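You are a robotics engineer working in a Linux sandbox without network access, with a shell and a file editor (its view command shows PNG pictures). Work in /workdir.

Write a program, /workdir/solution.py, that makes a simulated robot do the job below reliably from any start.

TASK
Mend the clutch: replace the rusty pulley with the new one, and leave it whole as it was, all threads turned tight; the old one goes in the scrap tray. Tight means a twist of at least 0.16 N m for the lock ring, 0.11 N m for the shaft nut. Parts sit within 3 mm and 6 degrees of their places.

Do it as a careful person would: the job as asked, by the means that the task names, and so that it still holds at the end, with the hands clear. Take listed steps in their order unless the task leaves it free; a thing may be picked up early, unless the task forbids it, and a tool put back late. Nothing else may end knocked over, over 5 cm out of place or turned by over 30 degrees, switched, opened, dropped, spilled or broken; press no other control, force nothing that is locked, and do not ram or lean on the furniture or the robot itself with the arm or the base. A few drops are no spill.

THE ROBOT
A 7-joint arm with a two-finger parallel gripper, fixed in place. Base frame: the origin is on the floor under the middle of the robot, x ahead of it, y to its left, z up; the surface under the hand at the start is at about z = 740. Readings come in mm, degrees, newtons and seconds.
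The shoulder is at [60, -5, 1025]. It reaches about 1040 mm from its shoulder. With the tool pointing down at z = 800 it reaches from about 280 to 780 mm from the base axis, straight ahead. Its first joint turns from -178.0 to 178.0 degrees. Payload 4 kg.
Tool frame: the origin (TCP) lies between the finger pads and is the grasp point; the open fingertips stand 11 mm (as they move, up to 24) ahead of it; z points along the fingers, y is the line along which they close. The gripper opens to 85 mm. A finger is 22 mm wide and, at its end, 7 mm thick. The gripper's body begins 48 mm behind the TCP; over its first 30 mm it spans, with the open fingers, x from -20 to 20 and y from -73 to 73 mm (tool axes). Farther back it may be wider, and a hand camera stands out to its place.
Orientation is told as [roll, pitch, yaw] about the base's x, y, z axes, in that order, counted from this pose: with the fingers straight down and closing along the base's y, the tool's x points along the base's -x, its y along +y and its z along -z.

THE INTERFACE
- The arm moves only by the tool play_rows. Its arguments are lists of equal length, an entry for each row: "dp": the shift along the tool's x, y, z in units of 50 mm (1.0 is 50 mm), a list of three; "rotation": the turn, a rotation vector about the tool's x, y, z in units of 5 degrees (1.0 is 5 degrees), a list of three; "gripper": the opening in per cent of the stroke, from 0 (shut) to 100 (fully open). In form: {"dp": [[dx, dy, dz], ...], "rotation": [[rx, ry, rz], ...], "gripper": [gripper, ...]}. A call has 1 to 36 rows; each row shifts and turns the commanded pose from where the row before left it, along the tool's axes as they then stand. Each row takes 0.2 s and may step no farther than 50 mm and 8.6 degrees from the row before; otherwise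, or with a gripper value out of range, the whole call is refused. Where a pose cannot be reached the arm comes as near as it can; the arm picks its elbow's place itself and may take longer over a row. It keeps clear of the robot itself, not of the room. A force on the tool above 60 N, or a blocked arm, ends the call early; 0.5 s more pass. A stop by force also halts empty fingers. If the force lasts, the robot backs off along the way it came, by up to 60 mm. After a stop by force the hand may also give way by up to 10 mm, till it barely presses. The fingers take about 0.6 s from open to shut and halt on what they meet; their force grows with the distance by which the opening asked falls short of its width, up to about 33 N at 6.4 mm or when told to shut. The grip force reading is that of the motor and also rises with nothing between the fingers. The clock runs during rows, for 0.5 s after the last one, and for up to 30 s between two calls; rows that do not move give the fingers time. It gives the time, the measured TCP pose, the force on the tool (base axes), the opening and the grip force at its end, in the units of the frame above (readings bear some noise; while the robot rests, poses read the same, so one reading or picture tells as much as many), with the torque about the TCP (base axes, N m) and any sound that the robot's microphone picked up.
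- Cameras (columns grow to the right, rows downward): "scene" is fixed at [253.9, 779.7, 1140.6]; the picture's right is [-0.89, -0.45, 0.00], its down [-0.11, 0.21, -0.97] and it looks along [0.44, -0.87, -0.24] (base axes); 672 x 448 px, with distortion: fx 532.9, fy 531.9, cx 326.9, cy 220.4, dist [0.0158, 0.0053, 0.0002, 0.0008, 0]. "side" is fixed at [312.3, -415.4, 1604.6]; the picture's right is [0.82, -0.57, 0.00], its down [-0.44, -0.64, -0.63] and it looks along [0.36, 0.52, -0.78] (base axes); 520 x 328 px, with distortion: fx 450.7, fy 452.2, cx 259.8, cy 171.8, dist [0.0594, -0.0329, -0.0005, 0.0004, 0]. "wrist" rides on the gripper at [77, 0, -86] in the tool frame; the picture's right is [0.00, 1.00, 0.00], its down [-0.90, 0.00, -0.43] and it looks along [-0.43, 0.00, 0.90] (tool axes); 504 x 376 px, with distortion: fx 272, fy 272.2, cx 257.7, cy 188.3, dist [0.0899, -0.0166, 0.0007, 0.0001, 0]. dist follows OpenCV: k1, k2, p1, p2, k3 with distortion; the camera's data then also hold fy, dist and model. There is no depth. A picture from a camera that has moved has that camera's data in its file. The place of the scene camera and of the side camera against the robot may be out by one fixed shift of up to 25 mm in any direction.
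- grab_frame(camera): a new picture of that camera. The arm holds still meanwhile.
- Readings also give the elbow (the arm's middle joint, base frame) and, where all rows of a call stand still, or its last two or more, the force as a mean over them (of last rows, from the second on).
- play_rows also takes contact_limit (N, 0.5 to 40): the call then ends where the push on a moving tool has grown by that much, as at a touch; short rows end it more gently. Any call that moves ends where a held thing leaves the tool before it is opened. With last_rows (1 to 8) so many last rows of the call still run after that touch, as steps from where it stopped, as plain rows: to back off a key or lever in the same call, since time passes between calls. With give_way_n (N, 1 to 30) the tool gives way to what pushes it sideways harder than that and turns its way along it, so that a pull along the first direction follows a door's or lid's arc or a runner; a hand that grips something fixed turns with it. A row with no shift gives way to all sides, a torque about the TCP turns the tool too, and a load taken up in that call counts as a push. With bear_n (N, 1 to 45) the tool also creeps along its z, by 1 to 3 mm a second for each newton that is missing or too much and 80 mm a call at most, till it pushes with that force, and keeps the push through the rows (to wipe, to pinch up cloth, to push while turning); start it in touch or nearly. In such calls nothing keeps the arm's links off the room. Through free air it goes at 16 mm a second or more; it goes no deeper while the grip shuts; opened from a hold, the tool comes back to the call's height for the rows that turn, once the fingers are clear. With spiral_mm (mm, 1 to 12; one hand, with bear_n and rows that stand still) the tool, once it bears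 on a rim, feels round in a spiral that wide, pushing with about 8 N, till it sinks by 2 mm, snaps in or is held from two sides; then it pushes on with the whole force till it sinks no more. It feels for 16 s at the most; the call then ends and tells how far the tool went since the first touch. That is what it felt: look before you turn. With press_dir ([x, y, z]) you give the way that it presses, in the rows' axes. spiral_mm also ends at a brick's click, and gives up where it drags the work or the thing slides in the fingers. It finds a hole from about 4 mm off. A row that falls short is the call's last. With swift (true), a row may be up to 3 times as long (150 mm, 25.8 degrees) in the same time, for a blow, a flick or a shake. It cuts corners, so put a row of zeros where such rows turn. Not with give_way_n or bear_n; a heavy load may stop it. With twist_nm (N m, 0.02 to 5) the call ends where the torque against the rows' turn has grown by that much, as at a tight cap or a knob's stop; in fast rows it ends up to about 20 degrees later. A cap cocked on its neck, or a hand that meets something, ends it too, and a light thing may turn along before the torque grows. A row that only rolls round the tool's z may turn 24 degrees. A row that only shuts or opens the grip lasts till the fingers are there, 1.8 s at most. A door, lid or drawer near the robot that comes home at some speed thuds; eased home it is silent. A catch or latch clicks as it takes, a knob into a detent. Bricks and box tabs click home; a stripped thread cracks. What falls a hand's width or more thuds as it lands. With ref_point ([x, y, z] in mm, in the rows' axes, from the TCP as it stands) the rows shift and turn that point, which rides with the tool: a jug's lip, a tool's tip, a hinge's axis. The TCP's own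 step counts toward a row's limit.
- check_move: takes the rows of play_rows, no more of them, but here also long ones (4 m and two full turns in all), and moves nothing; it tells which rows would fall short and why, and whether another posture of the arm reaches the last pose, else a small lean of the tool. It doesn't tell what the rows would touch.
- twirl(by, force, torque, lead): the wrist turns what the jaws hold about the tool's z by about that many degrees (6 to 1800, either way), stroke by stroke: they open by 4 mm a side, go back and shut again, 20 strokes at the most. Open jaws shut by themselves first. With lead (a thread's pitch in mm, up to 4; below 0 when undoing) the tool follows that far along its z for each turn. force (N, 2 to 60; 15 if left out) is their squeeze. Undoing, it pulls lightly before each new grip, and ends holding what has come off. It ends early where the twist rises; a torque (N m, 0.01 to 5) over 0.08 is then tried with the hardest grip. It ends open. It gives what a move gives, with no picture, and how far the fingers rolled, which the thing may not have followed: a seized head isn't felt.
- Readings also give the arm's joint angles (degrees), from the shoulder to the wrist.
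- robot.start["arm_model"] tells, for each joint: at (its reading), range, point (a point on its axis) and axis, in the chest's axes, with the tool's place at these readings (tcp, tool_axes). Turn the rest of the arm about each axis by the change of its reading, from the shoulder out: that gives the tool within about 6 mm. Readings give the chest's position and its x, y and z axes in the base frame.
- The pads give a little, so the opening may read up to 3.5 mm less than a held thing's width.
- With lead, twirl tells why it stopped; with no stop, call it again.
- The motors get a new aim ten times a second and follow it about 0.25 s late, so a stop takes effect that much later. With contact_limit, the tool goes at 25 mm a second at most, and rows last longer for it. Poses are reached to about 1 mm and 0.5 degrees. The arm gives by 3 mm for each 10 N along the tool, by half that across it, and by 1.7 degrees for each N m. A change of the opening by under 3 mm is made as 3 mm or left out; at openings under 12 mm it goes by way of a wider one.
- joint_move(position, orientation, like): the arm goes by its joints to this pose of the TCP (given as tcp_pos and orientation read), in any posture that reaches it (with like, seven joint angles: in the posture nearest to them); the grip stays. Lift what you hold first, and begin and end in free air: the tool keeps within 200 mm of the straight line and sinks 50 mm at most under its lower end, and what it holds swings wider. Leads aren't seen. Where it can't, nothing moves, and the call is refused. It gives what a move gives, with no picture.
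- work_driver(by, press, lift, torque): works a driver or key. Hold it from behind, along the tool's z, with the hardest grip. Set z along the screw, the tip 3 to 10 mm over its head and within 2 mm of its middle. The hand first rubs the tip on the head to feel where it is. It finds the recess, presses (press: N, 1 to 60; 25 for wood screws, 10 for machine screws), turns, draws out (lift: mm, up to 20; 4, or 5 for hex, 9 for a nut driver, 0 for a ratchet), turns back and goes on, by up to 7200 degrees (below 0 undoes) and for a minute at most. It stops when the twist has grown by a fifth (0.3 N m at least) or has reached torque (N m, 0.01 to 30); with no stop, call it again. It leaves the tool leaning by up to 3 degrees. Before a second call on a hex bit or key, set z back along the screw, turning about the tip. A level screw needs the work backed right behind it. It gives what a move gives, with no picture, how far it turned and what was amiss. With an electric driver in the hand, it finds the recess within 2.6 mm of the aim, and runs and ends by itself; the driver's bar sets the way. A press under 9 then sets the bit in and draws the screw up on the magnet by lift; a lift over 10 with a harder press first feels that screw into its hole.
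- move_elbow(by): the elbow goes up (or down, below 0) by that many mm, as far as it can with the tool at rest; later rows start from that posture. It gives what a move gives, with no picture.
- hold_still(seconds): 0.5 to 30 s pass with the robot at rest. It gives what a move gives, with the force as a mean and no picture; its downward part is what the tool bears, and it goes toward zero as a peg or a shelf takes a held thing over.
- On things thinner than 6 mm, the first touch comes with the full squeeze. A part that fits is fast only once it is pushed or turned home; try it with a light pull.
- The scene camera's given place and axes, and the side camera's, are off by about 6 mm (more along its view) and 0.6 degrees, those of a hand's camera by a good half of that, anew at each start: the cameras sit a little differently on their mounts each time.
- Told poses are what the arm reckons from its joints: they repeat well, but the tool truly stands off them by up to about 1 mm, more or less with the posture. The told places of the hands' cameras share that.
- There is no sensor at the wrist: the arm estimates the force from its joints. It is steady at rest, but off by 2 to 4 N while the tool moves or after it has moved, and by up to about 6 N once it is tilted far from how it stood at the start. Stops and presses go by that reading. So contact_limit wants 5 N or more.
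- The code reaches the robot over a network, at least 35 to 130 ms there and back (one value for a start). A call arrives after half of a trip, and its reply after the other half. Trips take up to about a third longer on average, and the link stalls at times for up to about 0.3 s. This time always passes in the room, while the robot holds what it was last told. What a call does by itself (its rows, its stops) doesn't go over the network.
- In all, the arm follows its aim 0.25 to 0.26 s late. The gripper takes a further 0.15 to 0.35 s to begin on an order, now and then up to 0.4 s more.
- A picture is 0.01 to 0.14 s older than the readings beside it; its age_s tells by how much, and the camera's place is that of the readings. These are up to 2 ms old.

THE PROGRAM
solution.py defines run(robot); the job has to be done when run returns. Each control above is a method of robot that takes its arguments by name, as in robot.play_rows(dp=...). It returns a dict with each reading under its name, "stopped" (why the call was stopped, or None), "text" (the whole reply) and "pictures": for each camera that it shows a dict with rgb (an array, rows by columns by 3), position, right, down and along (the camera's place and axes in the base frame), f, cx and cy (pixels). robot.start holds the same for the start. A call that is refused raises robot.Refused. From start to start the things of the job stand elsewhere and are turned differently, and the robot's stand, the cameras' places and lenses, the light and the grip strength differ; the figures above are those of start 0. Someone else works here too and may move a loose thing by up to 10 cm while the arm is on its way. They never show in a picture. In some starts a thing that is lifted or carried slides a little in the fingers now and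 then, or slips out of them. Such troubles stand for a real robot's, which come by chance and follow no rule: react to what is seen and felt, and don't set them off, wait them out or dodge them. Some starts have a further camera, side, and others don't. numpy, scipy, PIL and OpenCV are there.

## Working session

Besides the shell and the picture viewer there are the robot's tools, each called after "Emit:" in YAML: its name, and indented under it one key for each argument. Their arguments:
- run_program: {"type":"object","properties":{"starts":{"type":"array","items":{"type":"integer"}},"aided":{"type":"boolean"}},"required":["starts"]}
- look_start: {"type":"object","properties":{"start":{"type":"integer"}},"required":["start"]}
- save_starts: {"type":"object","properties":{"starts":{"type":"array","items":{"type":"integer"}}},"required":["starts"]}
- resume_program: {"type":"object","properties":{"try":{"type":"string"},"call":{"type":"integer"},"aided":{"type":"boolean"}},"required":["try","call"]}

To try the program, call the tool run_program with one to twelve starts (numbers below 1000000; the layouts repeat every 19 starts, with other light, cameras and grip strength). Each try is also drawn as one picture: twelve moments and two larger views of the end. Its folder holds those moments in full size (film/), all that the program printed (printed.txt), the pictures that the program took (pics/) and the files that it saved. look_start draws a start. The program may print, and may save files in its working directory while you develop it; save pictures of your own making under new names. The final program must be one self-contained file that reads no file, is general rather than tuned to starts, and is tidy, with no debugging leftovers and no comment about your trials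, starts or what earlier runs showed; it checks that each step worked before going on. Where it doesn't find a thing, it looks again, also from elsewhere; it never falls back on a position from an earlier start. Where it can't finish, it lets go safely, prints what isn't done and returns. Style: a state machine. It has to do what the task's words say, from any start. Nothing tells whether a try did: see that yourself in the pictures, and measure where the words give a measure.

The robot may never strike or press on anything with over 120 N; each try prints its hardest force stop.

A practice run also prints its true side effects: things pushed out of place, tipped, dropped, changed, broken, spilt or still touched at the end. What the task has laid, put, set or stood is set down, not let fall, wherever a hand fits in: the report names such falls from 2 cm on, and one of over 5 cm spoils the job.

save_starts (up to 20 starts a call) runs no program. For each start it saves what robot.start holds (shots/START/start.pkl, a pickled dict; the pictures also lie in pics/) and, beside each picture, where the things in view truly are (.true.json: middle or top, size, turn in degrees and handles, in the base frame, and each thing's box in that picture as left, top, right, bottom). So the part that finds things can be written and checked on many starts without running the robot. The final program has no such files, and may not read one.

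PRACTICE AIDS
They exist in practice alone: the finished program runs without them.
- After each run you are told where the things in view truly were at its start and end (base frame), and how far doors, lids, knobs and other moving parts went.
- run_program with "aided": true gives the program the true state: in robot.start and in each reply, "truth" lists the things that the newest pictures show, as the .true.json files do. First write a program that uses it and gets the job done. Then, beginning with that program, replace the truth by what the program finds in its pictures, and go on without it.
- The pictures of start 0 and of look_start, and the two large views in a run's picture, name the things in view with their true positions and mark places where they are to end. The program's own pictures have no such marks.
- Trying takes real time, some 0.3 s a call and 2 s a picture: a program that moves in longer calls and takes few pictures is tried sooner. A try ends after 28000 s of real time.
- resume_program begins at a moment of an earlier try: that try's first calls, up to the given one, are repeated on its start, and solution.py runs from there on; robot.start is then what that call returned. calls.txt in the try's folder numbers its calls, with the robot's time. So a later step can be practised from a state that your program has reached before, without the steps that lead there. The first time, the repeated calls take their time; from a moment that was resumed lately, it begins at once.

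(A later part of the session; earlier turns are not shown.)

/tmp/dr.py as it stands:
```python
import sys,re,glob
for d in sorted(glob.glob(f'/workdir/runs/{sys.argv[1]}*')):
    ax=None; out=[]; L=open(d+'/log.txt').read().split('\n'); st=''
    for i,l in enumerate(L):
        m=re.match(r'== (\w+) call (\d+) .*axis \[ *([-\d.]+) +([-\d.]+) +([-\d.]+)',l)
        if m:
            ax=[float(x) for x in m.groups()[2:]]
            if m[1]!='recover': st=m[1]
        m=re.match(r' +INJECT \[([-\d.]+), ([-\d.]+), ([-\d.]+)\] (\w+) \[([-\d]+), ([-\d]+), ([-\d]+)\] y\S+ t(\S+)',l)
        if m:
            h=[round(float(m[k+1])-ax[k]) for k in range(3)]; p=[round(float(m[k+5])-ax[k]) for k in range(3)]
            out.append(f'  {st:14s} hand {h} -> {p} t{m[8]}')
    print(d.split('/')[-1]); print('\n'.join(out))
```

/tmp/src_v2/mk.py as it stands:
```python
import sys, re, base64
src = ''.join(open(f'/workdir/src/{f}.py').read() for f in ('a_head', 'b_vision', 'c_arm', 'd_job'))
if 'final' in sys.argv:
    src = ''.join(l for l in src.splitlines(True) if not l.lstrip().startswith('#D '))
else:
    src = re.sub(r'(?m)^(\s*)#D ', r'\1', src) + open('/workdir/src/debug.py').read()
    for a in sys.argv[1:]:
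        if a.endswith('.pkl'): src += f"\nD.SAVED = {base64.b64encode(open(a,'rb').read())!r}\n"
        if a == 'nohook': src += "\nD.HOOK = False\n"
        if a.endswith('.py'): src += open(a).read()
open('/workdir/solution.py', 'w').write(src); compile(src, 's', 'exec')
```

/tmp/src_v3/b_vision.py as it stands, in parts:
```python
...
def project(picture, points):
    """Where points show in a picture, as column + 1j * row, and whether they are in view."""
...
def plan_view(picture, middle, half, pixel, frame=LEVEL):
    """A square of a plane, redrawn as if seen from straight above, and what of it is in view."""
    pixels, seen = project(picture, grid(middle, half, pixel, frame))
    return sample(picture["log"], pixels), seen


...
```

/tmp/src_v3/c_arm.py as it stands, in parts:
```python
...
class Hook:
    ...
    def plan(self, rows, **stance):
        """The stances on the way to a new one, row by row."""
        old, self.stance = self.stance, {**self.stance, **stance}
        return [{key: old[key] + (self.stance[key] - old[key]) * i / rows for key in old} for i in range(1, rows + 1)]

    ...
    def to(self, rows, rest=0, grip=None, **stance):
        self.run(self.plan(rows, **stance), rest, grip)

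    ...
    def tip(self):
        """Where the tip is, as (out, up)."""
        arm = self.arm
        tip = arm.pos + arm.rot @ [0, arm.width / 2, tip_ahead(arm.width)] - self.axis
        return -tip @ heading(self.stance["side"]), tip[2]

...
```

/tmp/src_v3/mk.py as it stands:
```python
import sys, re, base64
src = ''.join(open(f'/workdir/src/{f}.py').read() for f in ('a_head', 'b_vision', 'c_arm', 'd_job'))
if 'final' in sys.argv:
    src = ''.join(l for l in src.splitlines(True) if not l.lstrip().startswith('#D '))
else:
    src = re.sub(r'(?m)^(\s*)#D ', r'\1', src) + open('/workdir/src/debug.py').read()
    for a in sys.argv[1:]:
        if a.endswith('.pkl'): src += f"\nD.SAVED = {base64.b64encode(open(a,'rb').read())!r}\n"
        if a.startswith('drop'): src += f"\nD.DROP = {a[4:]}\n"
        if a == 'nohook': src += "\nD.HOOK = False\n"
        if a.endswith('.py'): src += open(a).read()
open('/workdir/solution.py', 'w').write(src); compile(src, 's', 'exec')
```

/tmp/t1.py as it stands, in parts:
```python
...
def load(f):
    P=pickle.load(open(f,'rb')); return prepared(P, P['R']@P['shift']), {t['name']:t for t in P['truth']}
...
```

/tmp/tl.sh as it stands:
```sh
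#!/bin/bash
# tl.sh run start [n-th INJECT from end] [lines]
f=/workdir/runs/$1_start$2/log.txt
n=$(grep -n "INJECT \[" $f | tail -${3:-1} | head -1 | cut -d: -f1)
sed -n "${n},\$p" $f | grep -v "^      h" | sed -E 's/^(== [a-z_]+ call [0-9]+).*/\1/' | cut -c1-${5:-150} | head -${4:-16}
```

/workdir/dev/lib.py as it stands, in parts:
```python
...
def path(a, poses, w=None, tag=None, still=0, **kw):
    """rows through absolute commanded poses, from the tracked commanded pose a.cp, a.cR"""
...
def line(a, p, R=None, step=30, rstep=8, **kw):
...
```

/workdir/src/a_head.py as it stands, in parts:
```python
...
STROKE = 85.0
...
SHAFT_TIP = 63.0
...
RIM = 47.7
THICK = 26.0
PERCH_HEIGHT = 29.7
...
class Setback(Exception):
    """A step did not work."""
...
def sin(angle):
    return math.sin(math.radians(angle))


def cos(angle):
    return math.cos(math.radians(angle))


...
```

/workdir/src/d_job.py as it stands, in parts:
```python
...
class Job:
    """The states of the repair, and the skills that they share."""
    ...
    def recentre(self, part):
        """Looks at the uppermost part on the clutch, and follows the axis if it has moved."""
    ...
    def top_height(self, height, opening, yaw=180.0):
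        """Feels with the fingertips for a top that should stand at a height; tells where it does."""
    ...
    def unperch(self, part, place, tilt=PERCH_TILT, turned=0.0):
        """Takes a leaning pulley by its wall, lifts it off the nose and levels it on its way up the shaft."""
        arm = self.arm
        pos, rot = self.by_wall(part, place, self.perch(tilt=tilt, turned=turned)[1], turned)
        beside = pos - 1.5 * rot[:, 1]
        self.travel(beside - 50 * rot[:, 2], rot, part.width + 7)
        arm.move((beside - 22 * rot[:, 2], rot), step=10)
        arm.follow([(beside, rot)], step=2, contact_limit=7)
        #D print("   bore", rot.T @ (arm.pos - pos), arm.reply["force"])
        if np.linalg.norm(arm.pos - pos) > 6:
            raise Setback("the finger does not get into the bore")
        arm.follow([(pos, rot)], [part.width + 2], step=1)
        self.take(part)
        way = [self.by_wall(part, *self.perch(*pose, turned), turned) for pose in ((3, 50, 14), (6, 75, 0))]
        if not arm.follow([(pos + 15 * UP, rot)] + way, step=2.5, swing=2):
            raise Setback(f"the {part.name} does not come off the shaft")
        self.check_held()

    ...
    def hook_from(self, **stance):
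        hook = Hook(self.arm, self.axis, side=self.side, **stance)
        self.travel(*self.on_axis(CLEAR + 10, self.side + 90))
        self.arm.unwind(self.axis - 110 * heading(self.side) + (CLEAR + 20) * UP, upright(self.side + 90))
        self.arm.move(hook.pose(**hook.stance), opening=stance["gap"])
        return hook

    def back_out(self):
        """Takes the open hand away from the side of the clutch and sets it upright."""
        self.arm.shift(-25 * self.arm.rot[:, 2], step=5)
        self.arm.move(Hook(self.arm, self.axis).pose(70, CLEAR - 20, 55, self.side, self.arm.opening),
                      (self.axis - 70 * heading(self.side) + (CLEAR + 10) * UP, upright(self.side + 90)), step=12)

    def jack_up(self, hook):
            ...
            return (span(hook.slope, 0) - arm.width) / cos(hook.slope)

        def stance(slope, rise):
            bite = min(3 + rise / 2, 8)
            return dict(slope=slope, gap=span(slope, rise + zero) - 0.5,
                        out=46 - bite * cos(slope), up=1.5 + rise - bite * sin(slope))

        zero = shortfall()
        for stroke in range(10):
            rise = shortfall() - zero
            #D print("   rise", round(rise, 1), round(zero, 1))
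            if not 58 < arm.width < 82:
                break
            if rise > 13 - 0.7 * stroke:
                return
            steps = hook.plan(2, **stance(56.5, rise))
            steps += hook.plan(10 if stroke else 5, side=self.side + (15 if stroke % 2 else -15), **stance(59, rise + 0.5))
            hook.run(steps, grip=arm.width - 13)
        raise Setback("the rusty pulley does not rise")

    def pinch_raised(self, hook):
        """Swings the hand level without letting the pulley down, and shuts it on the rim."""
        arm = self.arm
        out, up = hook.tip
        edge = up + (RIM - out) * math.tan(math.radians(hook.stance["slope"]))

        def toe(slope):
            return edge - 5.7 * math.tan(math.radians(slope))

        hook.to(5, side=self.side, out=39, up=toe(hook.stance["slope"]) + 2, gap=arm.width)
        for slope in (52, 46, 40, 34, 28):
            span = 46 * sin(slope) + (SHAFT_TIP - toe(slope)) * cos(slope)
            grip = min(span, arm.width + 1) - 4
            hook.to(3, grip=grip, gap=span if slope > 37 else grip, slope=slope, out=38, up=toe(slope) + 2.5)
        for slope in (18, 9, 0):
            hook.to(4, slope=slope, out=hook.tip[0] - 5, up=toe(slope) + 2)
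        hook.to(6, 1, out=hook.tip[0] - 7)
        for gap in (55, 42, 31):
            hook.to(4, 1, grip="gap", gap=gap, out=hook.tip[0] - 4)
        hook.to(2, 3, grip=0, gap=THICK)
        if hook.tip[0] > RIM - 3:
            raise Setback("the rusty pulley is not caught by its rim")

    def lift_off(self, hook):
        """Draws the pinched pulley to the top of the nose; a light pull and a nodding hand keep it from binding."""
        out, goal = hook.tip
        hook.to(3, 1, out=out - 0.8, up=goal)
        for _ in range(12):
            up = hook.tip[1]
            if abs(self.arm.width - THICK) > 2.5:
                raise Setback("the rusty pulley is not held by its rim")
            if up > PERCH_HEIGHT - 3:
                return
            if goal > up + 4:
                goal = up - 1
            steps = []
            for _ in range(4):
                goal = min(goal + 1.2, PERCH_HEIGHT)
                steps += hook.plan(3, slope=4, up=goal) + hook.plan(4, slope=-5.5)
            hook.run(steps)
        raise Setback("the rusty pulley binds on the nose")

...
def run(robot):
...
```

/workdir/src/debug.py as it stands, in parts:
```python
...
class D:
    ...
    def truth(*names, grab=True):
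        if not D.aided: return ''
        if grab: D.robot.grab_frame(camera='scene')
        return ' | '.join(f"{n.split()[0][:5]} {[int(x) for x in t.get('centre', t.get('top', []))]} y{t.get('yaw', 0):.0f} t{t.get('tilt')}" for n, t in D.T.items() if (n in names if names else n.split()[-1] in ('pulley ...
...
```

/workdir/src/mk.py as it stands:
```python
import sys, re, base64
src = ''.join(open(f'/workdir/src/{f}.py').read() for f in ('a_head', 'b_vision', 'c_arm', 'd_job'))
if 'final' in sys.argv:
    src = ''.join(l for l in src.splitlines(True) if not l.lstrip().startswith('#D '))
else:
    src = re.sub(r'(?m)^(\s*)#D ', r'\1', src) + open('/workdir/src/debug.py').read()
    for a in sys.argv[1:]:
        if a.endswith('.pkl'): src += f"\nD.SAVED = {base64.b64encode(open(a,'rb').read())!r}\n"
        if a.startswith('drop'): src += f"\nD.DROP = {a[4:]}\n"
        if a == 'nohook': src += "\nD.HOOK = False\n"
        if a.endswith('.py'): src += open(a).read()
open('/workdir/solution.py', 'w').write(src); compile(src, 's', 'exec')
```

```bash
cd /workdir; cat > /tmp/ex2.py <<'EOF'

D.hook = staticmethod(lambda h: None)
_print = print
def print(*a):
    if not str(a[0]).startswith(('   rise', '   top', '   recentre', '   stop')): _print(*a)
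def jack(self, hook, swing=15, lo=56.5, hi=59, extra=0, strokes=6, **_):
    arm = self.arm
    hook.to(6, 2, up=12)
    hook.to(6, 1, out=50, up=-4.5)
    hook.to(5, 1, out=44.5)
    hook.to(8, out=43, up=0.5)
    hook.to(4, 2, grip=78, gap=78)
    hook.to(2, 3, grip=62, gap=77)
    def span(slope, rise): return (RIM + 4) * sin(slope) + (SHAFT_TIP - rise) * cos(slope)
    def shortfall(): return (span(hook.slope, 0) - arm.width) / cos(hook.slope)
    def stance(slope, rise):
        bite = min(3 + rise / 2, 8)
        return dict(slope=slope, gap=span(slope, rise + zero) - 0.5, out=46 - bite * cos(slope) - extra * sin(slope), up=1.5 + rise - bite * sin(slope) + extra * cos(slope))
    zero = shortfall(); tr = []
    for stroke in range(strokes + 1):
        rise = shortfall() - zero
        tr.append(f'{rise:.1f}')
        if not 58 < arm.width < 82: raise Setback('no rise')
        if rise > 13 - 0.5 * stroke or stroke == strokes: break
        steps = hook.plan(2, **stance(lo, rise))
        steps += hook.plan(int(swing / 1.5) if stroke else int(swing / 3), side=self.side + (swing if stroke % 2 else -swing), **stance(hi, rise + 0.5))
        hook.run(steps, grip=arm.width - 13)
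        if YAW: tr.append(D.truth('rusty pulley').split(']')[1])
    print('     jack', ' '.join(tr))
def pinch(self, hook, pull=3.5, inn=7, **_):
    arm = self.arm; tr = []
    def toe(slope):
        out, up = hook.tip
        return up + (RIM - out) * math.tan(math.radians(hook.slope)) - 5.7 * math.tan(math.radians(slope))
    hook.to(5, side=self.side, out=39, up=toe(hook.stance["slope"]) + 2, gap=arm.width)
    for slope in (52, 46, 40, 34, 28):
        span = 46 * sin(slope) + (SHAFT_TIP - toe(slope)) * cos(slope)
        grip = min(span, arm.width + 1) - 4
        hook.to(3, grip=grip, gap=span if slope > 37 else grip, slope=slope, out=42 - inn, up=toe(slope) + pull); tr.append('%.1f/%.1f' % hook.tip)
    for slope in (18, 9, 0):
        hook.to(4, slope=slope, out=hook.tip[0] - inn, up=toe(slope) + pull); tr.append('%.1f/%.1f' % hook.tip)
    for gap in (55, 42, 31):
        hook.to(4, 1, grip="gap", gap=gap, out=hook.tip[0] - 5)
    hook.to(2, 3, grip=0, gap=THICK); tr.append('%.1f/%.1f' % hook.tip)
    print('     pinch', ' '.join(tr))
    if hook.tip[0] > RIM - 3: raise Setback("not caught")
def lift(self, hook, push=3, down=4, up=-5.5, lead=1.2, lag=4, twist=0, **_):
    out, goal = hook.tip
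    tr = []
    hook.to(3, 1, out=min(out, 41.5) - push, up=goal)
    try:
        for _ in range(10):
            o, u = hook.tip
            tr.append(f'{o:.1f}/{u:.1f}')
            if abs(self.arm.width - THICK) > 2.5: raise Setback("lost")
            if u > PERCH_HEIGHT - 3: return
            if goal > u + lag: goal = u - 1 if not twist else u + 2
            steps = []
            for k in range(4):
                goal = min(goal + lead, PERCH_HEIGHT + 1)
                if twist: steps += hook.plan(7, side=self.side + (twist if k % 2 else -twist), slope=up, up=goal)
                else: steps += hook.plan(3, slope=down, up=goal) + hook.plan(4, slope=up)
            hook.run(steps)
        raise Setback("binds")
    finally:
        print('     lift', ' '.join(tr))
def loosen_pulley(self):
    for kw in VARIANTS:
        print(kw)
        self.recentre(self.rusty)
        hook = self.hook_from(out=52, up=67, slope=58, gap=STROKE)
        try:
            jack(self, hook, **kw)
            pinch(self, hook, **kw)
            lift(self, hook, **kw)
            print('     OK', D.truth('rusty pulley', 'small compressor'))
            hook.to(6, 1, up=20, slope=0, side=self.side, out=40)
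            hook.to(3, 2, grip="gap", gap=34, slope=0)
            hook.to(6, 1, out=44)
            hook.to(16, 1, up=4.7)
        except Setback as s:
            print('     FAIL', s, D.truth('rusty pulley', 'small compressor'))
            self.arm.grip(min(self.arm.width + 10, 85))
        self.back_out()
        self.top_height(THICK + 5, 70, self.side + 90)
Job.loosen_pulley = loosen_pulley
EOF
cat > /tmp/ex2v.py <<'EOF'
YAW = True
VARIANTS = [dict(), dict(swing=27), dict(extra=4), dict(twist=8, up=-2), dict(lo=52, hi=54), dict(swing=27, extra=4, twist=8, up=-2), dict(), dict(lo=54, hi=62)]
EOF
python3 src/mk.py nohook runs/049_start14/s124_loosen_pulley.pkl /tmp/ex2.py /tmp/ex2v.py
```

```text
(no output)
```

Emit:
resume_program:
  try: "049_start14"
  call: 124
  aided: true

```text
start 14: the program ran to its end; ended at 1492 s after 442 calls; force stops 0; side effects: none; picture: runs/051_start14/film.png
truly, at the start (base frame, mm): new pulley middle [739.0, 347.0, 762.0], turned -19.0 degrees; drive plate middle [661.0, 180.0, 893.0], turned -90.0 degrees; shaft nut middle [661.0, 180.0, 911.0], turned -90.0 degrees; rusty pulley middle [661.0, 180.0, 866.0], turned -90.0 degrees; scrap tray top [681.0, -35.0, 753.0], turned -90.0 degrees
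truly, at the end (base frame, mm): new pulley middle [740.0, 352.0, 762.0], turned -19.0 degrees; drive plate middle [412.0, 58.0, 753.0], turned -92.0 degrees; lock ring middle [412.0, 309.0, 744.0], turned 151.0 degrees; shaft nut middle [411.0, 184.0, 744.0], turned 150.0 degrees; rusty pulley middle [658.0, 184.0, 866.0], turned -90.0 degrees; scrap tray top [682.0, -30.0, 753.0], turned -90.0 degrees; small compressor middle [658.0, 183.0, 833.0], turned -88.0 degrees; clutch repair board middle [647.0, 185.0, 744.0], turned -90.0 degrees; clutch leaflet middle [911.0, 180.0, 873.0], turned -90.0 degrees; scrap tray middle [682.0, -30.0, 763.0], turned -90.0 degrees
```

```bash
cd /workdir; d=$(ls -d runs/05*_start14 | tail -1); echo $d; grep -v "^==" $d/log.txt | cut -c1-160
```

```text
runs/051_start14
{}
     jack 0.0  y-103 t0 3.3  y-73 t0 6.5  y-101 t1 7.5  y-74 t2 8.2  y-100 t2 8.6  y-75 t2 8.4
     pinch 42.6/3.9 41.9/4.0 40.6/4.1 40.2/4.7 39.6/5.7 39.3/7.0 39.7/8.0 40.2/8.8 40.1/9.7
     lift 40.1/9.7 40.8/11.5 40.6/17.2 40.2/22.0 39.2/27.0
     OK rusty [661, 180, 895] y-88 t3 | small [661, 180, 833] y-90 t0
{'swing': 27}
     jack 0.0  y-114 t0 4.2  y-61 t1 7.3  y-113 t1 7.6  y-62 t2 7.5  y-112 t1 7.6  y-63 t2 7.6
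     pinch 41.3/-0.6 40.4/-0.1 39.2/0.3 39.1/1.3 40.2/1.3 39.6/2.0 39.6/3.0 41.0/3.6 41.2/4.5
     lift 41.1/3.8 41.6/6.9 40.3/12.0 40.2/16.7 39.6/22.2 38.9/26.9
     OK rusty [661, 181, 896] y-88 t4 | small [661, 181, 833] y-90 t0
{'extra': 4}
     jack 0.0  y-102 t0 3.5  y-73 t1 6.3  y-102 t1 8.6  y-74 t2 10.0  y-100 t2 10.8
     pinch 42.3/8.9 41.7/9.0 41.1/9.8 40.8/10.4 40.1/10.7 39.5/11.5 38.9/12.5 39.1/13.2 39.2/13.1
     lift 39.2/12.6 39.9/14.7 39.4/18.9 39.9/19.4 38.3/23.0 37.3/25.5 37.4/28.2
     OK rusty [661, 182, 897] y-89 t3 | small [661, 181, 833] y-90 t0
{'twist': 8, 'up': -2}
     jack 0.0  y-102 t0 3.0  y-72 t1 5.5  y-101 t1 7.0  y-73 t2 7.2  y-101 t1 7.2  y-74 t2 7.3
     pinch 42.9/3.2 41.8/3.4 41.5/3.9 40.9/4.4 40.9/5.0 40.1/6.4 39.8/7.0 40.0/7.7 40.2/10.2
     lift 40.3/8.3 40.9/13.9 42.0/14.7 44.7/17.0 44.1/17.4 44.3/17.7 44.8/17.9 43.8/17.9 42.1/18.9 41.8/18.6
     FAIL binds rusty [661, 181, 882] y-86 t3 | small [661, 181, 833] y-84 t0
{'lo': 52, 'hi': 54}
     jack 0.0  y-101 t1 1.7  y-73 t1 4.8  y-101 t2 6.9  y-77 t2 7.2  y-93 t2 7.1  y-75 t2 8.4
     pinch 41.4/5.2 40.5/5.8 39.9/6.5 39.5/7.6 39.3/8.5 38.5/9.9 38.5/10.6 38.8/10.7 39.2/10.7
     lift 39.2/10.7 39.0/10.9 38.9/9.7 39.2/8.8 40.8/7.2 40.4/6.0 40.3/5.0 40.3/3.6 40.1/3.6 39.7/3.9
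     FAIL binds rusty [661, 182, 869] y-79 t1 | small [661, 182, 833] y-84 t0
{'swing': 27, 'extra': 4, 'twist': 8, 'up': -2}
     jack 0.0  y-108 t0 4.1  y-61 t2 9.3  y-112 t2 11.5  y-74 t2 10.8  y-109 t2 11.8
     pinch 40.1/5.5 39.4/6.2 38.6/6.6 37.6/7.6 37.8/8.9 37.7/10.7 38.0/11.6 38.4/12.1 38.5/11.9
     lift 38.6/11.9 39.5/12.2 39.3/15.1 41.8/16.3 42.8/16.4 43.2/16.2 42.3/16.9 41.0/17.1 40.5/16.6 39.8/16.9
     FAIL binds rusty [658, 184, 881] y-90 t3 | small [658, 184, 833] y-88 t0
{}
     jack 0.0  y-102 t1 3.0  y-72 t1 6.9  y-101 t1 7.7  y-74 t1 8.0  y-101 t2 8.8  y-74 t2 8.8
     pinch 42.6/3.0 41.5/3.5 40.5/3.7 40.5/4.5 40.1/4.9 39.4/6.4 39.1/7.5 39.5/8.3 39.9/8.3
     lift 39.9/8.3 40.1/10.0 39.9/15.0 40.1/19.2 39.3/24.7 39.0/27.5
     OK rusty [658, 183, 896] y-86 t3 | small [658, 183, 833] y-88 t0
{'lo': 54, 'hi': 62}
     jack 0.0  y-100 t1 2.8  y-73 t1 6.2  y-98 t1 6.5  y-76 t1 7.5  y-94 t2 7.6  y-79 t2 7.7
     pinch 42.2/3.6 41.0/4.1 40.0/4.1 39.6/4.9 39.1/5.9 38.8/7.0 39.0/8.4 39.3/9.4 39.4/9.4
     lift 39.6/7.9 39.7/11.4 39.7/16.5 39.9/18.9 39.9/19.8 38.8/24.6 38.6/27.6
     OK rusty [658, 183, 895] y-89 t3 | small [658, 183, 833] y-88 t0
```

```bash
cd /workdir; sed -i 's/goal = u - 1 if not twist else u + 2/goal = u + 1/; s/lag=4, twist/lag=6.5, twist/' /tmp/ex2.py; cat > /tmp/ex2v.py <<'EOF'
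YAW = False
VARIANTS = [dict(push=2), dict(push=3), dict(push=2, extra=2, strokes=5), dict(push=2, lo=52, hi=54)] * 3
EOF
python3 src/mk.py nohook runs/049_start14/s124_loosen_pulley.pkl /tmp/ex2.py /tmp/ex2v.py
```

```text
(no output)
```

Emit:
resume_program:
  try: "049_start14"
  call: 124
  aided: true

```text
start 14: the program ran to its end; ended at 1888 s after 583 calls; force stops 0; side effects: none; picture: runs/052_start14/film.png
truly, at the start (base frame, mm): new pulley middle [739.0, 347.0, 762.0], turned -19.0 degrees; drive plate middle [661.0, 180.0, 893.0], turned -90.0 degrees; shaft nut middle [661.0, 180.0, 911.0], turned -90.0 degrees; rusty pulley middle [661.0, 180.0, 866.0], turned -90.0 degrees; scrap tray top [681.0, -35.0, 753.0], turned -90.0 degrees
truly, at the end (base frame, mm): new pulley middle [740.0, 353.0, 762.0], turned -19.0 degrees; drive plate middle [412.0, 58.0, 753.0], turned -92.0 degrees; lock ring middle [412.0, 309.0, 744.0], turned 151.0 degrees; shaft nut middle [411.0, 184.0, 744.0], turned 150.0 degrees; rusty pulley middle [662.0, 187.0, 866.0], turned -85.0 degrees; scrap tray top [682.0, -29.0, 753.0], turned -90.0 degrees; small compressor middle [662.0, 187.0, 833.0], turned -90.0 degrees; clutch repair board middle [647.0, 186.0, 744.0], turned -90.0 degrees; clutch leaflet middle [911.0, 180.0, 873.0], turned -90.0 degrees; scrap tray middle [682.0, -29.0, 763.0], turned -90.0 degrees
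```

```bash
cd /workdir; d=$(ls -d runs/05*_start14 | tail -1); echo $d; grep -v "^==" $d/log.txt | awk '/jack/{printf " j%s", $NF; next} /pinch/{printf " p%s", $NF; next} /OK|FAIL/{print; next} {printf "%s", $0}' | sed 's/  */ /g' | cut -c1-230
```

```text
runs/052_start14
{'push': 2} j8.8 p40.2/9.5 lift 40.5/8.6 41.5/11.6 41.1/16.5 41.4/18.1 41.5/18.1 40.8/20.3 40.3/25.2 40.1/27.8 OK rusty [661, 180, 896] y-88 t3 | small [661, 180, 833] y-90 t0
{'push': 3} j7.0 p40.3/9.1 lift 39.9/8.1 40.5/11.5 40.3/16.8 39.9/21.8 39.2/25.9 38.8/28.6 OK rusty [661, 181, 897] y-88 t3 | small [661, 181, 833] y-90 t0
{'push': 2, 'extra': 2, 'strokes': 5} j10.8 p39.3/11.4 lift 39.3/11.4 39.9/14.6 39.8/19.1 39.0/23.7 38.7/28.8 OK rusty [661, 181, 898] y-88 t4 | small [661, 181, 833] y-90 t0
{'push': 2, 'lo': 52, 'hi': 54} j10.0 p39.9/10.6 lift 39.9/10.5 40.0/11.0 40.1/16.8 39.6/21.8 37.7/26.3 37.4/26.8 OK rusty [662, 182, 894] y-81 t2 | small [661, 182, 833] y-90 t0
{'push': 2} j10.1 p39.4/8.1 lift 39.5/8.1 39.5/10.8 39.6/15.1 39.6/20.0 38.4/25.0 38.0/28.3 OK rusty [662, 182, 896] y-88 t3 | small [661, 182, 833] y-90 t0
{'push': 3} j7.0 p40.0/8.6 lift 40.0/8.6 40.2/9.7 40.1/15.1 40.1/20.0 38.6/25.2 38.3/28.2 OK rusty [662, 183, 896] y-88 t3 | small [662, 183, 833] y-90 t0
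{'push': 2, 'extra': 2, 'strokes': 5} j6.7 p39.1/9.4 lift 39.1/9.4 39.7/12.4 39.8/17.4 39.2/22.2 38.6/26.7 OK rusty [662, 183, 895] y-88 t4 | small [662, 183, 833] y-90 t0
{'push': 2, 'lo': 52, 'hi': 54} j9.3 p39.8/11.1 lift 39.7/11.1 40.3/11.1 40.2/16.6 40.0/17.6 40.0/17.7 39.8/18.2 39.8/17.9 39.7/18.5 39.7/18.4 39.3/19.8 FAIL binds rusty [662, 185, 884] y-96 t2 | small [662, 185, 833] y-90 t0
{'push': 2} j7.1 p40.1/7.5 lift 40.2/7.6 41.8/6.6 41.9/7.0 41.1/11.0 41.3/15.2 40.8/20.8 39.7/25.1 39.8/28.2 OK rusty [662, 185, 896] y-92 t3 | small [662, 185, 833] y-90 t0
{'push': 3} j9.4 p39.8/9.3 lift 39.8/9.2 40.4/11.8 40.1/17.1 39.9/22.2 38.6/27.9 OK rusty [662, 186, 890] y-87 t6 | small [662, 185, 833] y-90 t0
{'push': 2, 'extra': 2, 'strokes': 5} j10.1 p39.3/11.0 lift 39.3/10.9 39.8/13.7 39.7/18.5 38.7/22.8 38.6/27.8 OK rusty [662, 185, 896] y-88 t4 | small [662, 186, 833] y-90 t0
{'push': 2, 'lo': 52, 'hi': 54} j9.4 p40.1/9.8 lift 40.1/9.8 40.2/8.9 39.9/9.2 40.0/9.3 39.9/9.6 39.8/9.9 39.9/9.9 39.6/12.7 39.2/13.6 39.1/14.2 FAIL binds rusty [662, 187, 879] y-83 t2 | small [662, 187, 833] y-90 t0
```

```bash
cd /workdir; python3 - <<'EOF'
def sub(path, old, new):
    s=open(path).read(); assert s.count(old)==1, old
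    open(path,'w').write(s.replace(old,new))
J='src/d_job.py'
sub(J,"out=46 - bite * cos(slope), up=1.5 + rise - bite * sin(slope))","out=44.3 - bite * cos(slope), up=2.5 + rise - bite * sin(slope))")
sub(J,"for stroke in range(10):","for stroke in range(9):")
sub(J,"if rise > 13 - 0.7 * stroke:","if rise > 13.5 - stroke:")
sub(J,'''        arm = self.arm
        out, up = hook.tip
        edge = up + (RIM - out) * math.tan(math.radians(hook.stance["slope"]))

        def toe(slope):
            return edge - 5.7 * math.tan(math.radians(slope))

        hook.to(5, side=self.side, out=39, up=toe(hook.stance["slope"]) + 2, gap=arm.width)
''','''        arm = self.arm

        def toe(slope):
            """The height of the tip at a slope, with the rim's lower edge where it is now."""
            out, up = hook.tip
            return up + (RIM - out) * math.tan(math.radians(hook.slope)) - 5.7 * math.tan(math.radians(slope))

        hook.to(5, side=self.side, out=39, up=toe(hook.slope) + 2, gap=arm.width)
''')
sub(J,"slope=slope, out=38, up=toe(slope) + 2.5)","slope=slope, out=35, up=toe(slope) + 3.5)")
sub(J,'''            hook.to(4, slope=slope, out=hook.tip[0] - 5, up=toe(slope) + 2)
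        hook.to(6, 1, out=hook.tip[0] - 7)
''','''            hook.to(4, slope=slope, out=hook.tip[0] - 7, up=toe(slope) + 3.5)
''')
sub(J,"gap=gap, out=hook.tip[0] - 4)","gap=gap, out=hook.tip[0] - 5)")
sub(J,"hook.to(3, 1, out=out - 0.8, up=goal)","hook.to(3, 1, out=min(out, 41.5) - 2.8, up=goal)")
sub(J,'''            if goal > up + 4:
                goal = up - 1
''','''            if goal > up + 6.5:
                goal = up + 1
''')
sub(J,"goal = min(goal + 1.2, PERCH_HEIGHT)","goal = min(goal + 1.2, PERCH_HEIGHT + 1)")
sub(J,'''        if np.linalg.norm(arm.pos - pos) > 6:
            raise Setback("the finger does not get into the bore")''','''        if np.linalg.norm(arm.pos - pos) > 9.5:
            raise Setback("the finger does not get into the bore")''')
EOF
python3 /tmp/dr.py 046 | awk '/hand/{n[$1]++; t=substr($NF,2)+0; if(t>60)b[$1]++} END{for(k in n)print k,n[k],b[k]+0}'
for f in runs/04[469]*/log.txt; do awk -v f=$f '/^== /{if($2!="recover")st=$2} /held thing left|has left the hand/{ if($0 !~ /INJECTED/ && NR-inj>6) print substr(f,6,12), st, substr($0,1,50) substr($0,length($0)-22)} /INJECT /{inj=NR}' $f; done
```

```text
fit_plate 5 0
remove_ring 3 0
fit_nut 5 0
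remove_plate 7 2
fetch_pulley 3 0
scrap_pulley 4 1
remove_nut 9 0
fit_ring 2 0
044_start0/l loosen_pulley    stop: stopped in row 3: the held thing left theone [648.1  -4.1 897.9]
044_start10/ loosen_pulley    stop: stopped in row 3: the held thing left theone [653.   94.2 899.9]
044_start14/ fetch_pulley    stop: stopped in row 4: the held thing left theone [710.9 332.9 836.6]
044_start17/ loosen_pulley    stop: stopped in row 3: the held thing left theone [607.1 144.3 900.7]
044_start2/l loosen_pulley    stop: stopped in row 3: the held thing left theone [694.7 -51.  900.1]
044_start3/l loosen_pulley    stop: stopped in row 3: the held thing left theone [649.8  44.4 900. ]
044_start4/l loosen_pulley    stop: stopped in row 3: the held thing left the [ 589.7 -149.2  900.2]
044_start4/l fetch_pulley    stop: stopped in row 10: the held thing left thone [601.    2.3 974.5]
044_start5/l remove_ring    stop: stopped in row 5: the held thing left theone [661.4  80.5 925.7]
044_start6/l loosen_pulley    stop: stopped in row 3: the held thing left theone [647.7  -3.4 900.6]
044_start7/l loosen_pulley    stop: stopped in row 3: the held thing left theone [651.4  45.8 900.4]
044_start7/l fit_ring    stop: stopped in row 7: the held thing left theone [493.4 162.9 929.5]
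044_start8/l loosen_pulley    stop: stopped in row 3: the held thing left theone [594.8 -51.6 899.2]
044_start9/l loosen_pulley    stop: stopped in row 3: the held thing left theone [647.9  -3.2 899.4]
046_start11/ remove_plate    stop: stopped in row 7: the held thing left theone [527.2 -11.7 968.5]
046_start12/ loosen_pulley    stop: stopped in row 3: the held thing left the [ 590.3 -146.3  900.7]
046_start13/ loosen_pulley    stop: stopped in row 3: the held thing left theone [695.3 -50.8 897.8]
046_start6/l remove_plate    stop: stopped in row 14: the held thing left thone [661.3  30.1 944.2]
046_start6/l remove_plate Setback: the drive plate has left the hand.late has left the hand.
046_start6/l loosen_pulley    stop: stopped in row 3: the held thing left theone [646.8  -4.3 900.8]
046_start6/l fit_nut    stop: stopped in row 4: the held thing left theone [554.2  29.4 823.3]
046_start6/l fit_nut Setback: the shaft nut has left the hand. nut has left the hand.
046_start8/l loosen_pulley    stop: stopped in row 3: the held thing left theone [595.9 -51.5 901. ]
049_start12/ loosen_pulley    stop: stopped in row 3: the held thing left the [ 587.7 -148.2  900.1]
049_start12/ scrap_pulley    stop: stopped in row 4: the held thing left the [ 461.5 -174.2  833.9]
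049_start12/ scrap_pulley Setback: the rusty pulley has left the hand.lley has left the hand.
049_start12/ fetch_pulley    stop: stopped in row 8: the held thing left thende [445.3  23.3 921.1]
049_start12/ fetch_pulley    stop: stopped in row 8: the held thing left thende [567.5 -61.  968.7]
049_start12/ fit_nut Setback: the shaft nut has left the hand. nut has left the hand.
049_start14/ loosen_pulley    stop: stopped in row 9: the held thing left thende [652.  112.  884.1]
049_start14/ loosen_pulley    stop: stopped in row 14: the held thing left thand [650.3 109.9 871.9]
049_start14/ loosen_pulley    stop: stopped in row 22: the held thing left thand [652.  110.8 884.3]
049_start14/ loosen_pulley    stop: stopped in row 28: the held thing left thand [652.7 109.2 883. ]
049_start2/l loosen_pulley    stop: stopped in row 3: the held thing left thende [694.2 -52.6 900.1]
049_start2/l fit_nut    stop: stopped in row 3: the held thing left thende [629.7   3.9 783.2]
049_start4/l remove_plate    stop: stopped in row 15: the held thing left th [ 612.2 -119.7  946.6]
049_start4/l remove_plate Setback: the drive plate has left the hand.late has left the hand.
049_start5/l loosen_pulley    stop: stopped in row 3: the held thing left thende [650.8  47.1 899.1]
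049_start7/l remove_ring    stop: stopped in row 18: the held thing left thand [661.2  81.  949.8]
049_start7/l remove_ring Setback: the lock ring has left the hand.ring has left the hand.
```

```bash
cd /workdir; grep -v "^      h" runs/049_start12/log.txt | awk '/^== fit_nut/{f=1} f' | sed -E 's/^(== [a-z_]+ call [0-9]+).*(shaft [^|]*).*/\1 \2/' | cut -c1-130 | head -34; echo; /tmp/tl.sh 049 15 1 16
```

```text
== fit_nut call 547 shaft [360, -119, 744] y-160 t180 
   recentre drive plate [ 611.4 -118.6  880.4] 0.57
   see shaft nut [ 359.7 -118.2  740. ] 0.43
   landing error 0.6
   take shaft nut [ 359.8 -118.3  766.7] 16.9 41.1
   in hand shaft nut [-1.2 -0.   0. ] 0.29
   thread met [ 0.2 -0.  -7.8]
   pull 8.1 [-0.9, -2.6, -1.8]
   thread met [ 0.2 -0.2 -7.8]
      > 568 the tool went since the first touch: [-1.2, -0.5, 0.0]
   stop: stopped in row 4: it sank and bears again, or is held from t [ 610.8 -119.2  933.3]
   pull 7.8 [1.2, -2.0, -1.1]
   thread met [-0.  -0.  -9.1]
      > 574 the tool went since the first touch: [-1.0, -0.8, 1.1]
   stop: stopped in row 4: it sank and bears again, or is held from t [ 610.7 -119.4  932.1]
   pull 5.5 [2.0, -1.8, -3.6]
Setback: the shaft nut does not take its thread.
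== recover call 579 shaft [611, -118, 930] y-158 t179 
   lay error -1.7
   see shaft nut [ 358.6 -118.7  740. ] 0.42
== fit_nut call 587 shaft [359, -120, 745] y-158 t179 
   recentre drive plate [ 611.4 -118.6  880.4] 0.57
   see shaft nut [ 359.9 -120.   740. ] 0.41
   landing error 0.4
   take shaft nut [ 359.8 -120.1  766.6] 16.9 42.1
   in hand shaft nut [-3.7  0.7  0. ] 0.31
   lay error -1.6
   see shaft nut [ 358.5 -119.2  740. ] 0.44
   see shaft nut [ 359.5 -120.8  740. ] 0.43
   landing error 0.3
   take shaft nut [ 359.5 -121.2  765.9] 16.9 42.1
Setback: the shaft nut has left the hand.
== recover call 618 shaft [612, -118, 986] y161 t138 
      > 619 heard: thud

   INJECT [612.0, 80.3, 955.6] shaft [587, 86, 901] y-2 t105
   stop: the held thing left the tool (INJECTED) [612.   80.3 955.6]
Setback: the hand was stopped on its way.
== recover call 338
   pose shaft nut [590.8  85.1 900.4] 174 27 0.28 shaft [587, 86, 901] y-2 t105
   sighting shaft nut [557.5  90.8 749.4] 0.38
   pose shaft nut [555.4  95.8 763.3] -122 9 0.11 shaft [587, 86, 901] y-2 t105
   sighting shaft nut [614.  142.6 749.4] 0.37
   pose shaft nut [614.3 132.8 774.4] 33 14 0.23 shaft [587, 86, 901] y-2 t105
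   sighting shaft nut [670.8  76.6 749.4] 0.5
   pose shaft nut [660.6  91.2 774.4] 28 15 0.25 shaft [587, 86, 901] y-2 t105
   sighting shaft nut [672.1  84.5 749.4] 0.45
   pose shaft nut [661.8  95.8 774.4] -63 22 0.26 shaft [587, 86, 901] y-2 t105
   sighting shaft nut [544.8  90.1 749.4] 0.34
   pose shaft nut [555.   89.6 758.8] 126 9 0.12 shaft [587, 86, 901] y-2 t105
   sighting shaft nut [616.6 144.1 749.4] 0.49
```

```bash
cd /workdir; cat > /tmp/v3.py <<'EOF'
import sys; sys.path.insert(0,'/tmp')
from t1 import *
def pics(run,name,cond):
    out=[]
    for f in sorted(glob.glob(f'/workdir/runs/{run}/p*.pkl'), key=lambda f:int(f.split('/')[-1][1:].split('_')[0])):
        P=pickle.load(open(f,'rb')); T={t['name']:t for t in P['truth']}
        if name in T and cond(T[name]) and np.linalg.norm(P['tcp']-T[name]['centre'])<150: out.append((f,np.array(T[name]['centre'],float),T[name].get('tilt')))
    return out
def crop(f,c,r):
    P,_=load(f); px,_=project(P,c[None]); d=np.linalg.norm(c-P['position']); h=r*P['f']/d
    M=np.array([[90/h,0,90-90/h*px[0].real],[0,90/h,90-90/h*px[0].imag]])
    return cv2.warpAffine(P['rgb'],M,(180,180),flags=cv2.INTER_CUBIC)
if __name__=='__main__':
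    rows=[]
    def row(specs):
        r=[]
        for run,name,cond,rad,n in specs:
            L=pics(run,name,cond); print(run,name,len(L),L[0][1:] if L else '')
            r+= [crop(f,c,rad) for f,c,_ in L[:n]]
        r+= [np.zeros((180,180,3),np.uint8)]*(8-len(r)); rows.append(np.hstack(r[:8]))
    t=lambda lo,hi,z=800: (lambda T: lo<=T.get('tilt',0)<=hi and T['centre'][2]<z)
    row([('049_start17','shaft nut',t(80,120),18,3),('049_start2','shaft nut',t(170,180),18,3),('049_start3','shaft nut',t(0,5),18,2)])
    row([('049_start5','lock ring',t(170,180),32,3),('049_start4','lock ring',t(0,20),32,3),('049_start4','lock ring',t(0,5),75,2)])
    row([('049_start10','new pulley',t(170,180),60,3),('049_start7','new pulley',t(0,5),60,2),('046_start16','drive plate',t(170,180),60,2),('046_start18','drive plate',t(140,150),60,1)])
    cv2.imwrite('/tmp/v.png',np.vstack(rows)[...,::-1])
EOF
python3 /tmp/v3.py
```

```text
049_start17 shaft nut 21 (array([409., 304., 748.]), 98)
049_start2 shaft nut 11 (array([633.,   4., 753.]), 180)
049_start3 shaft nut 18 (array([491., 117., 744.]), 0)
049_start5 lock ring 2 (array([558., 125., 753.]), 180)
049_start4 lock ring 31 (array([529., -79., 758.]), 14)
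049_start4 lock ring 27 (array([520., -86., 753.]), 0)
049_start10 new pulley 1 (array([702., 295., 762.]), 180)
049_start7 new pulley 6 (array([667., 312., 762.]), 0)
046_start16 drive plate 0 
046_start18 drive plate 0 
```

View /tmp/v.png

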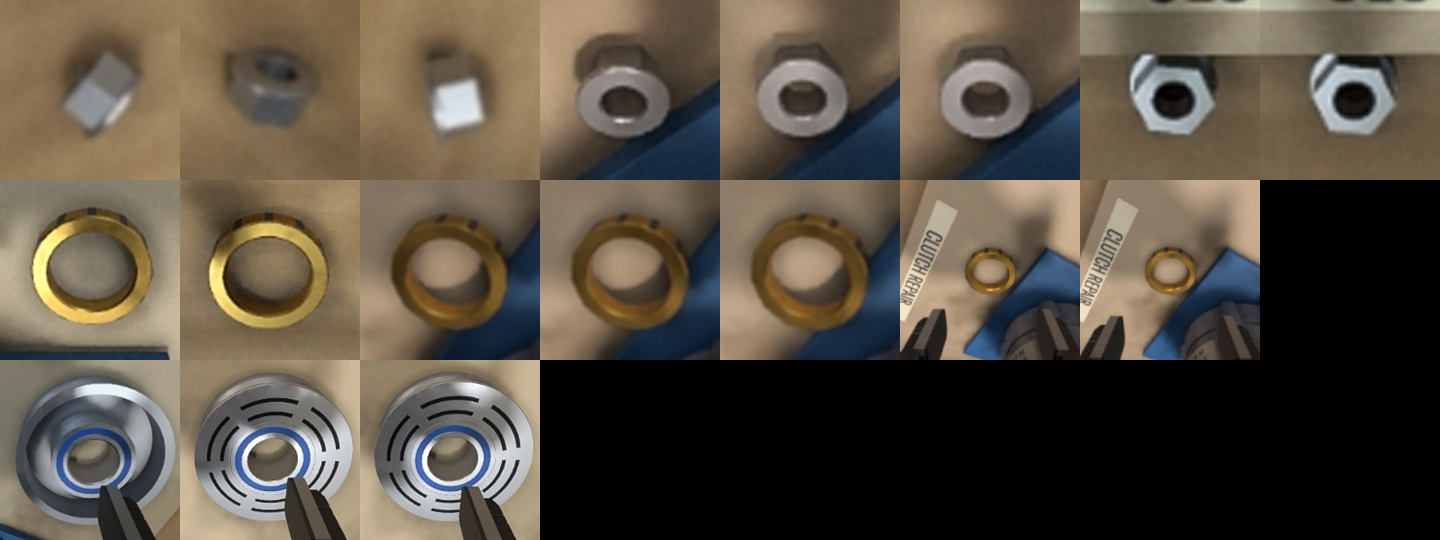

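```bash
cd /workdir; cat > /tmp/v4.py <<'EOF'
import sys; sys.path.insert(0,'/tmp')
from t1 import *
def files(run,pat='p*_recover.pkl'): return sorted(glob.glob(f'/workdir/runs/{run}/{pat}'), key=lambda f:int(f.split('/')[-1][1:].split('_')[0]))
def pv(P,c,half,px,rings=(),gridstep=None):
    im=np.clip(np.exp(plan_view(P,np.array(c,float),half,px)[0])-20,0,255).astype(np.uint8).copy()
    for r in rings: cv2.ellipse(im,(half,half),(int(r/px),)*2,0,80,100,(255,0,0),1)
    if gridstep:
        for k in range(-5,6):
            p=int(half+k*gridstep/px); cv2.line(im,(p,0),(p,8),(255,255,0)); cv2.line(im,(0,p),(8,p),(255,255,0))
    return im
if __name__=='__main__':
    tiles=[]
    fs=files('049_start3'); 
    L=[(f,load(f)[0]) for f in files('046_start3')[-60:]]
    L=[(f,P) for f,P in L if P['tcp'][2]>1010]
    for f,P in (L[-2],L[-1],L[-5]): tiles.append(pv(P,(661,80,758),150,0.7,gridstep=20))
    P=load(files('049_start10','p*_fetch_pulley.pkl')[-1])[0]
    P=[load(f)[0] for f in files('049_start10','p*_fetch_pulley.pkl')]; P=min(P[-3:],key=lambda P:abs(P['tcp'][2]-835))
    tiles.append(pv(P,(702,294,775),150,0.35,rings=(20,30,40)))
    out=[]
    for f in files('046_start16'):
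        P,T=load(f); c=np.array(T['drive plate']['centre'],float)
        if T['drive plate']['tilt']>170:
            px,seen=project(P,c[None]); 
            if seen[0]: out.append((np.linalg.norm(P['position']-c),f,c))
    d,f,c=min(out,key=lambda t:t[0]); print(d,f,c); tiles.append(pv(load(f)[0],(c[0],c[1],776),150,0.35,rings=(10,20,30,40)))
    cv2.imwrite('/tmp/v.png',np.hstack(tiles)[...,::-1])
EOF
python3 /tmp/v4.py
```

```text
308.3330646964446 /workdir/runs/046_start16/p209_recover.pkl [539. -84. 762.]
```

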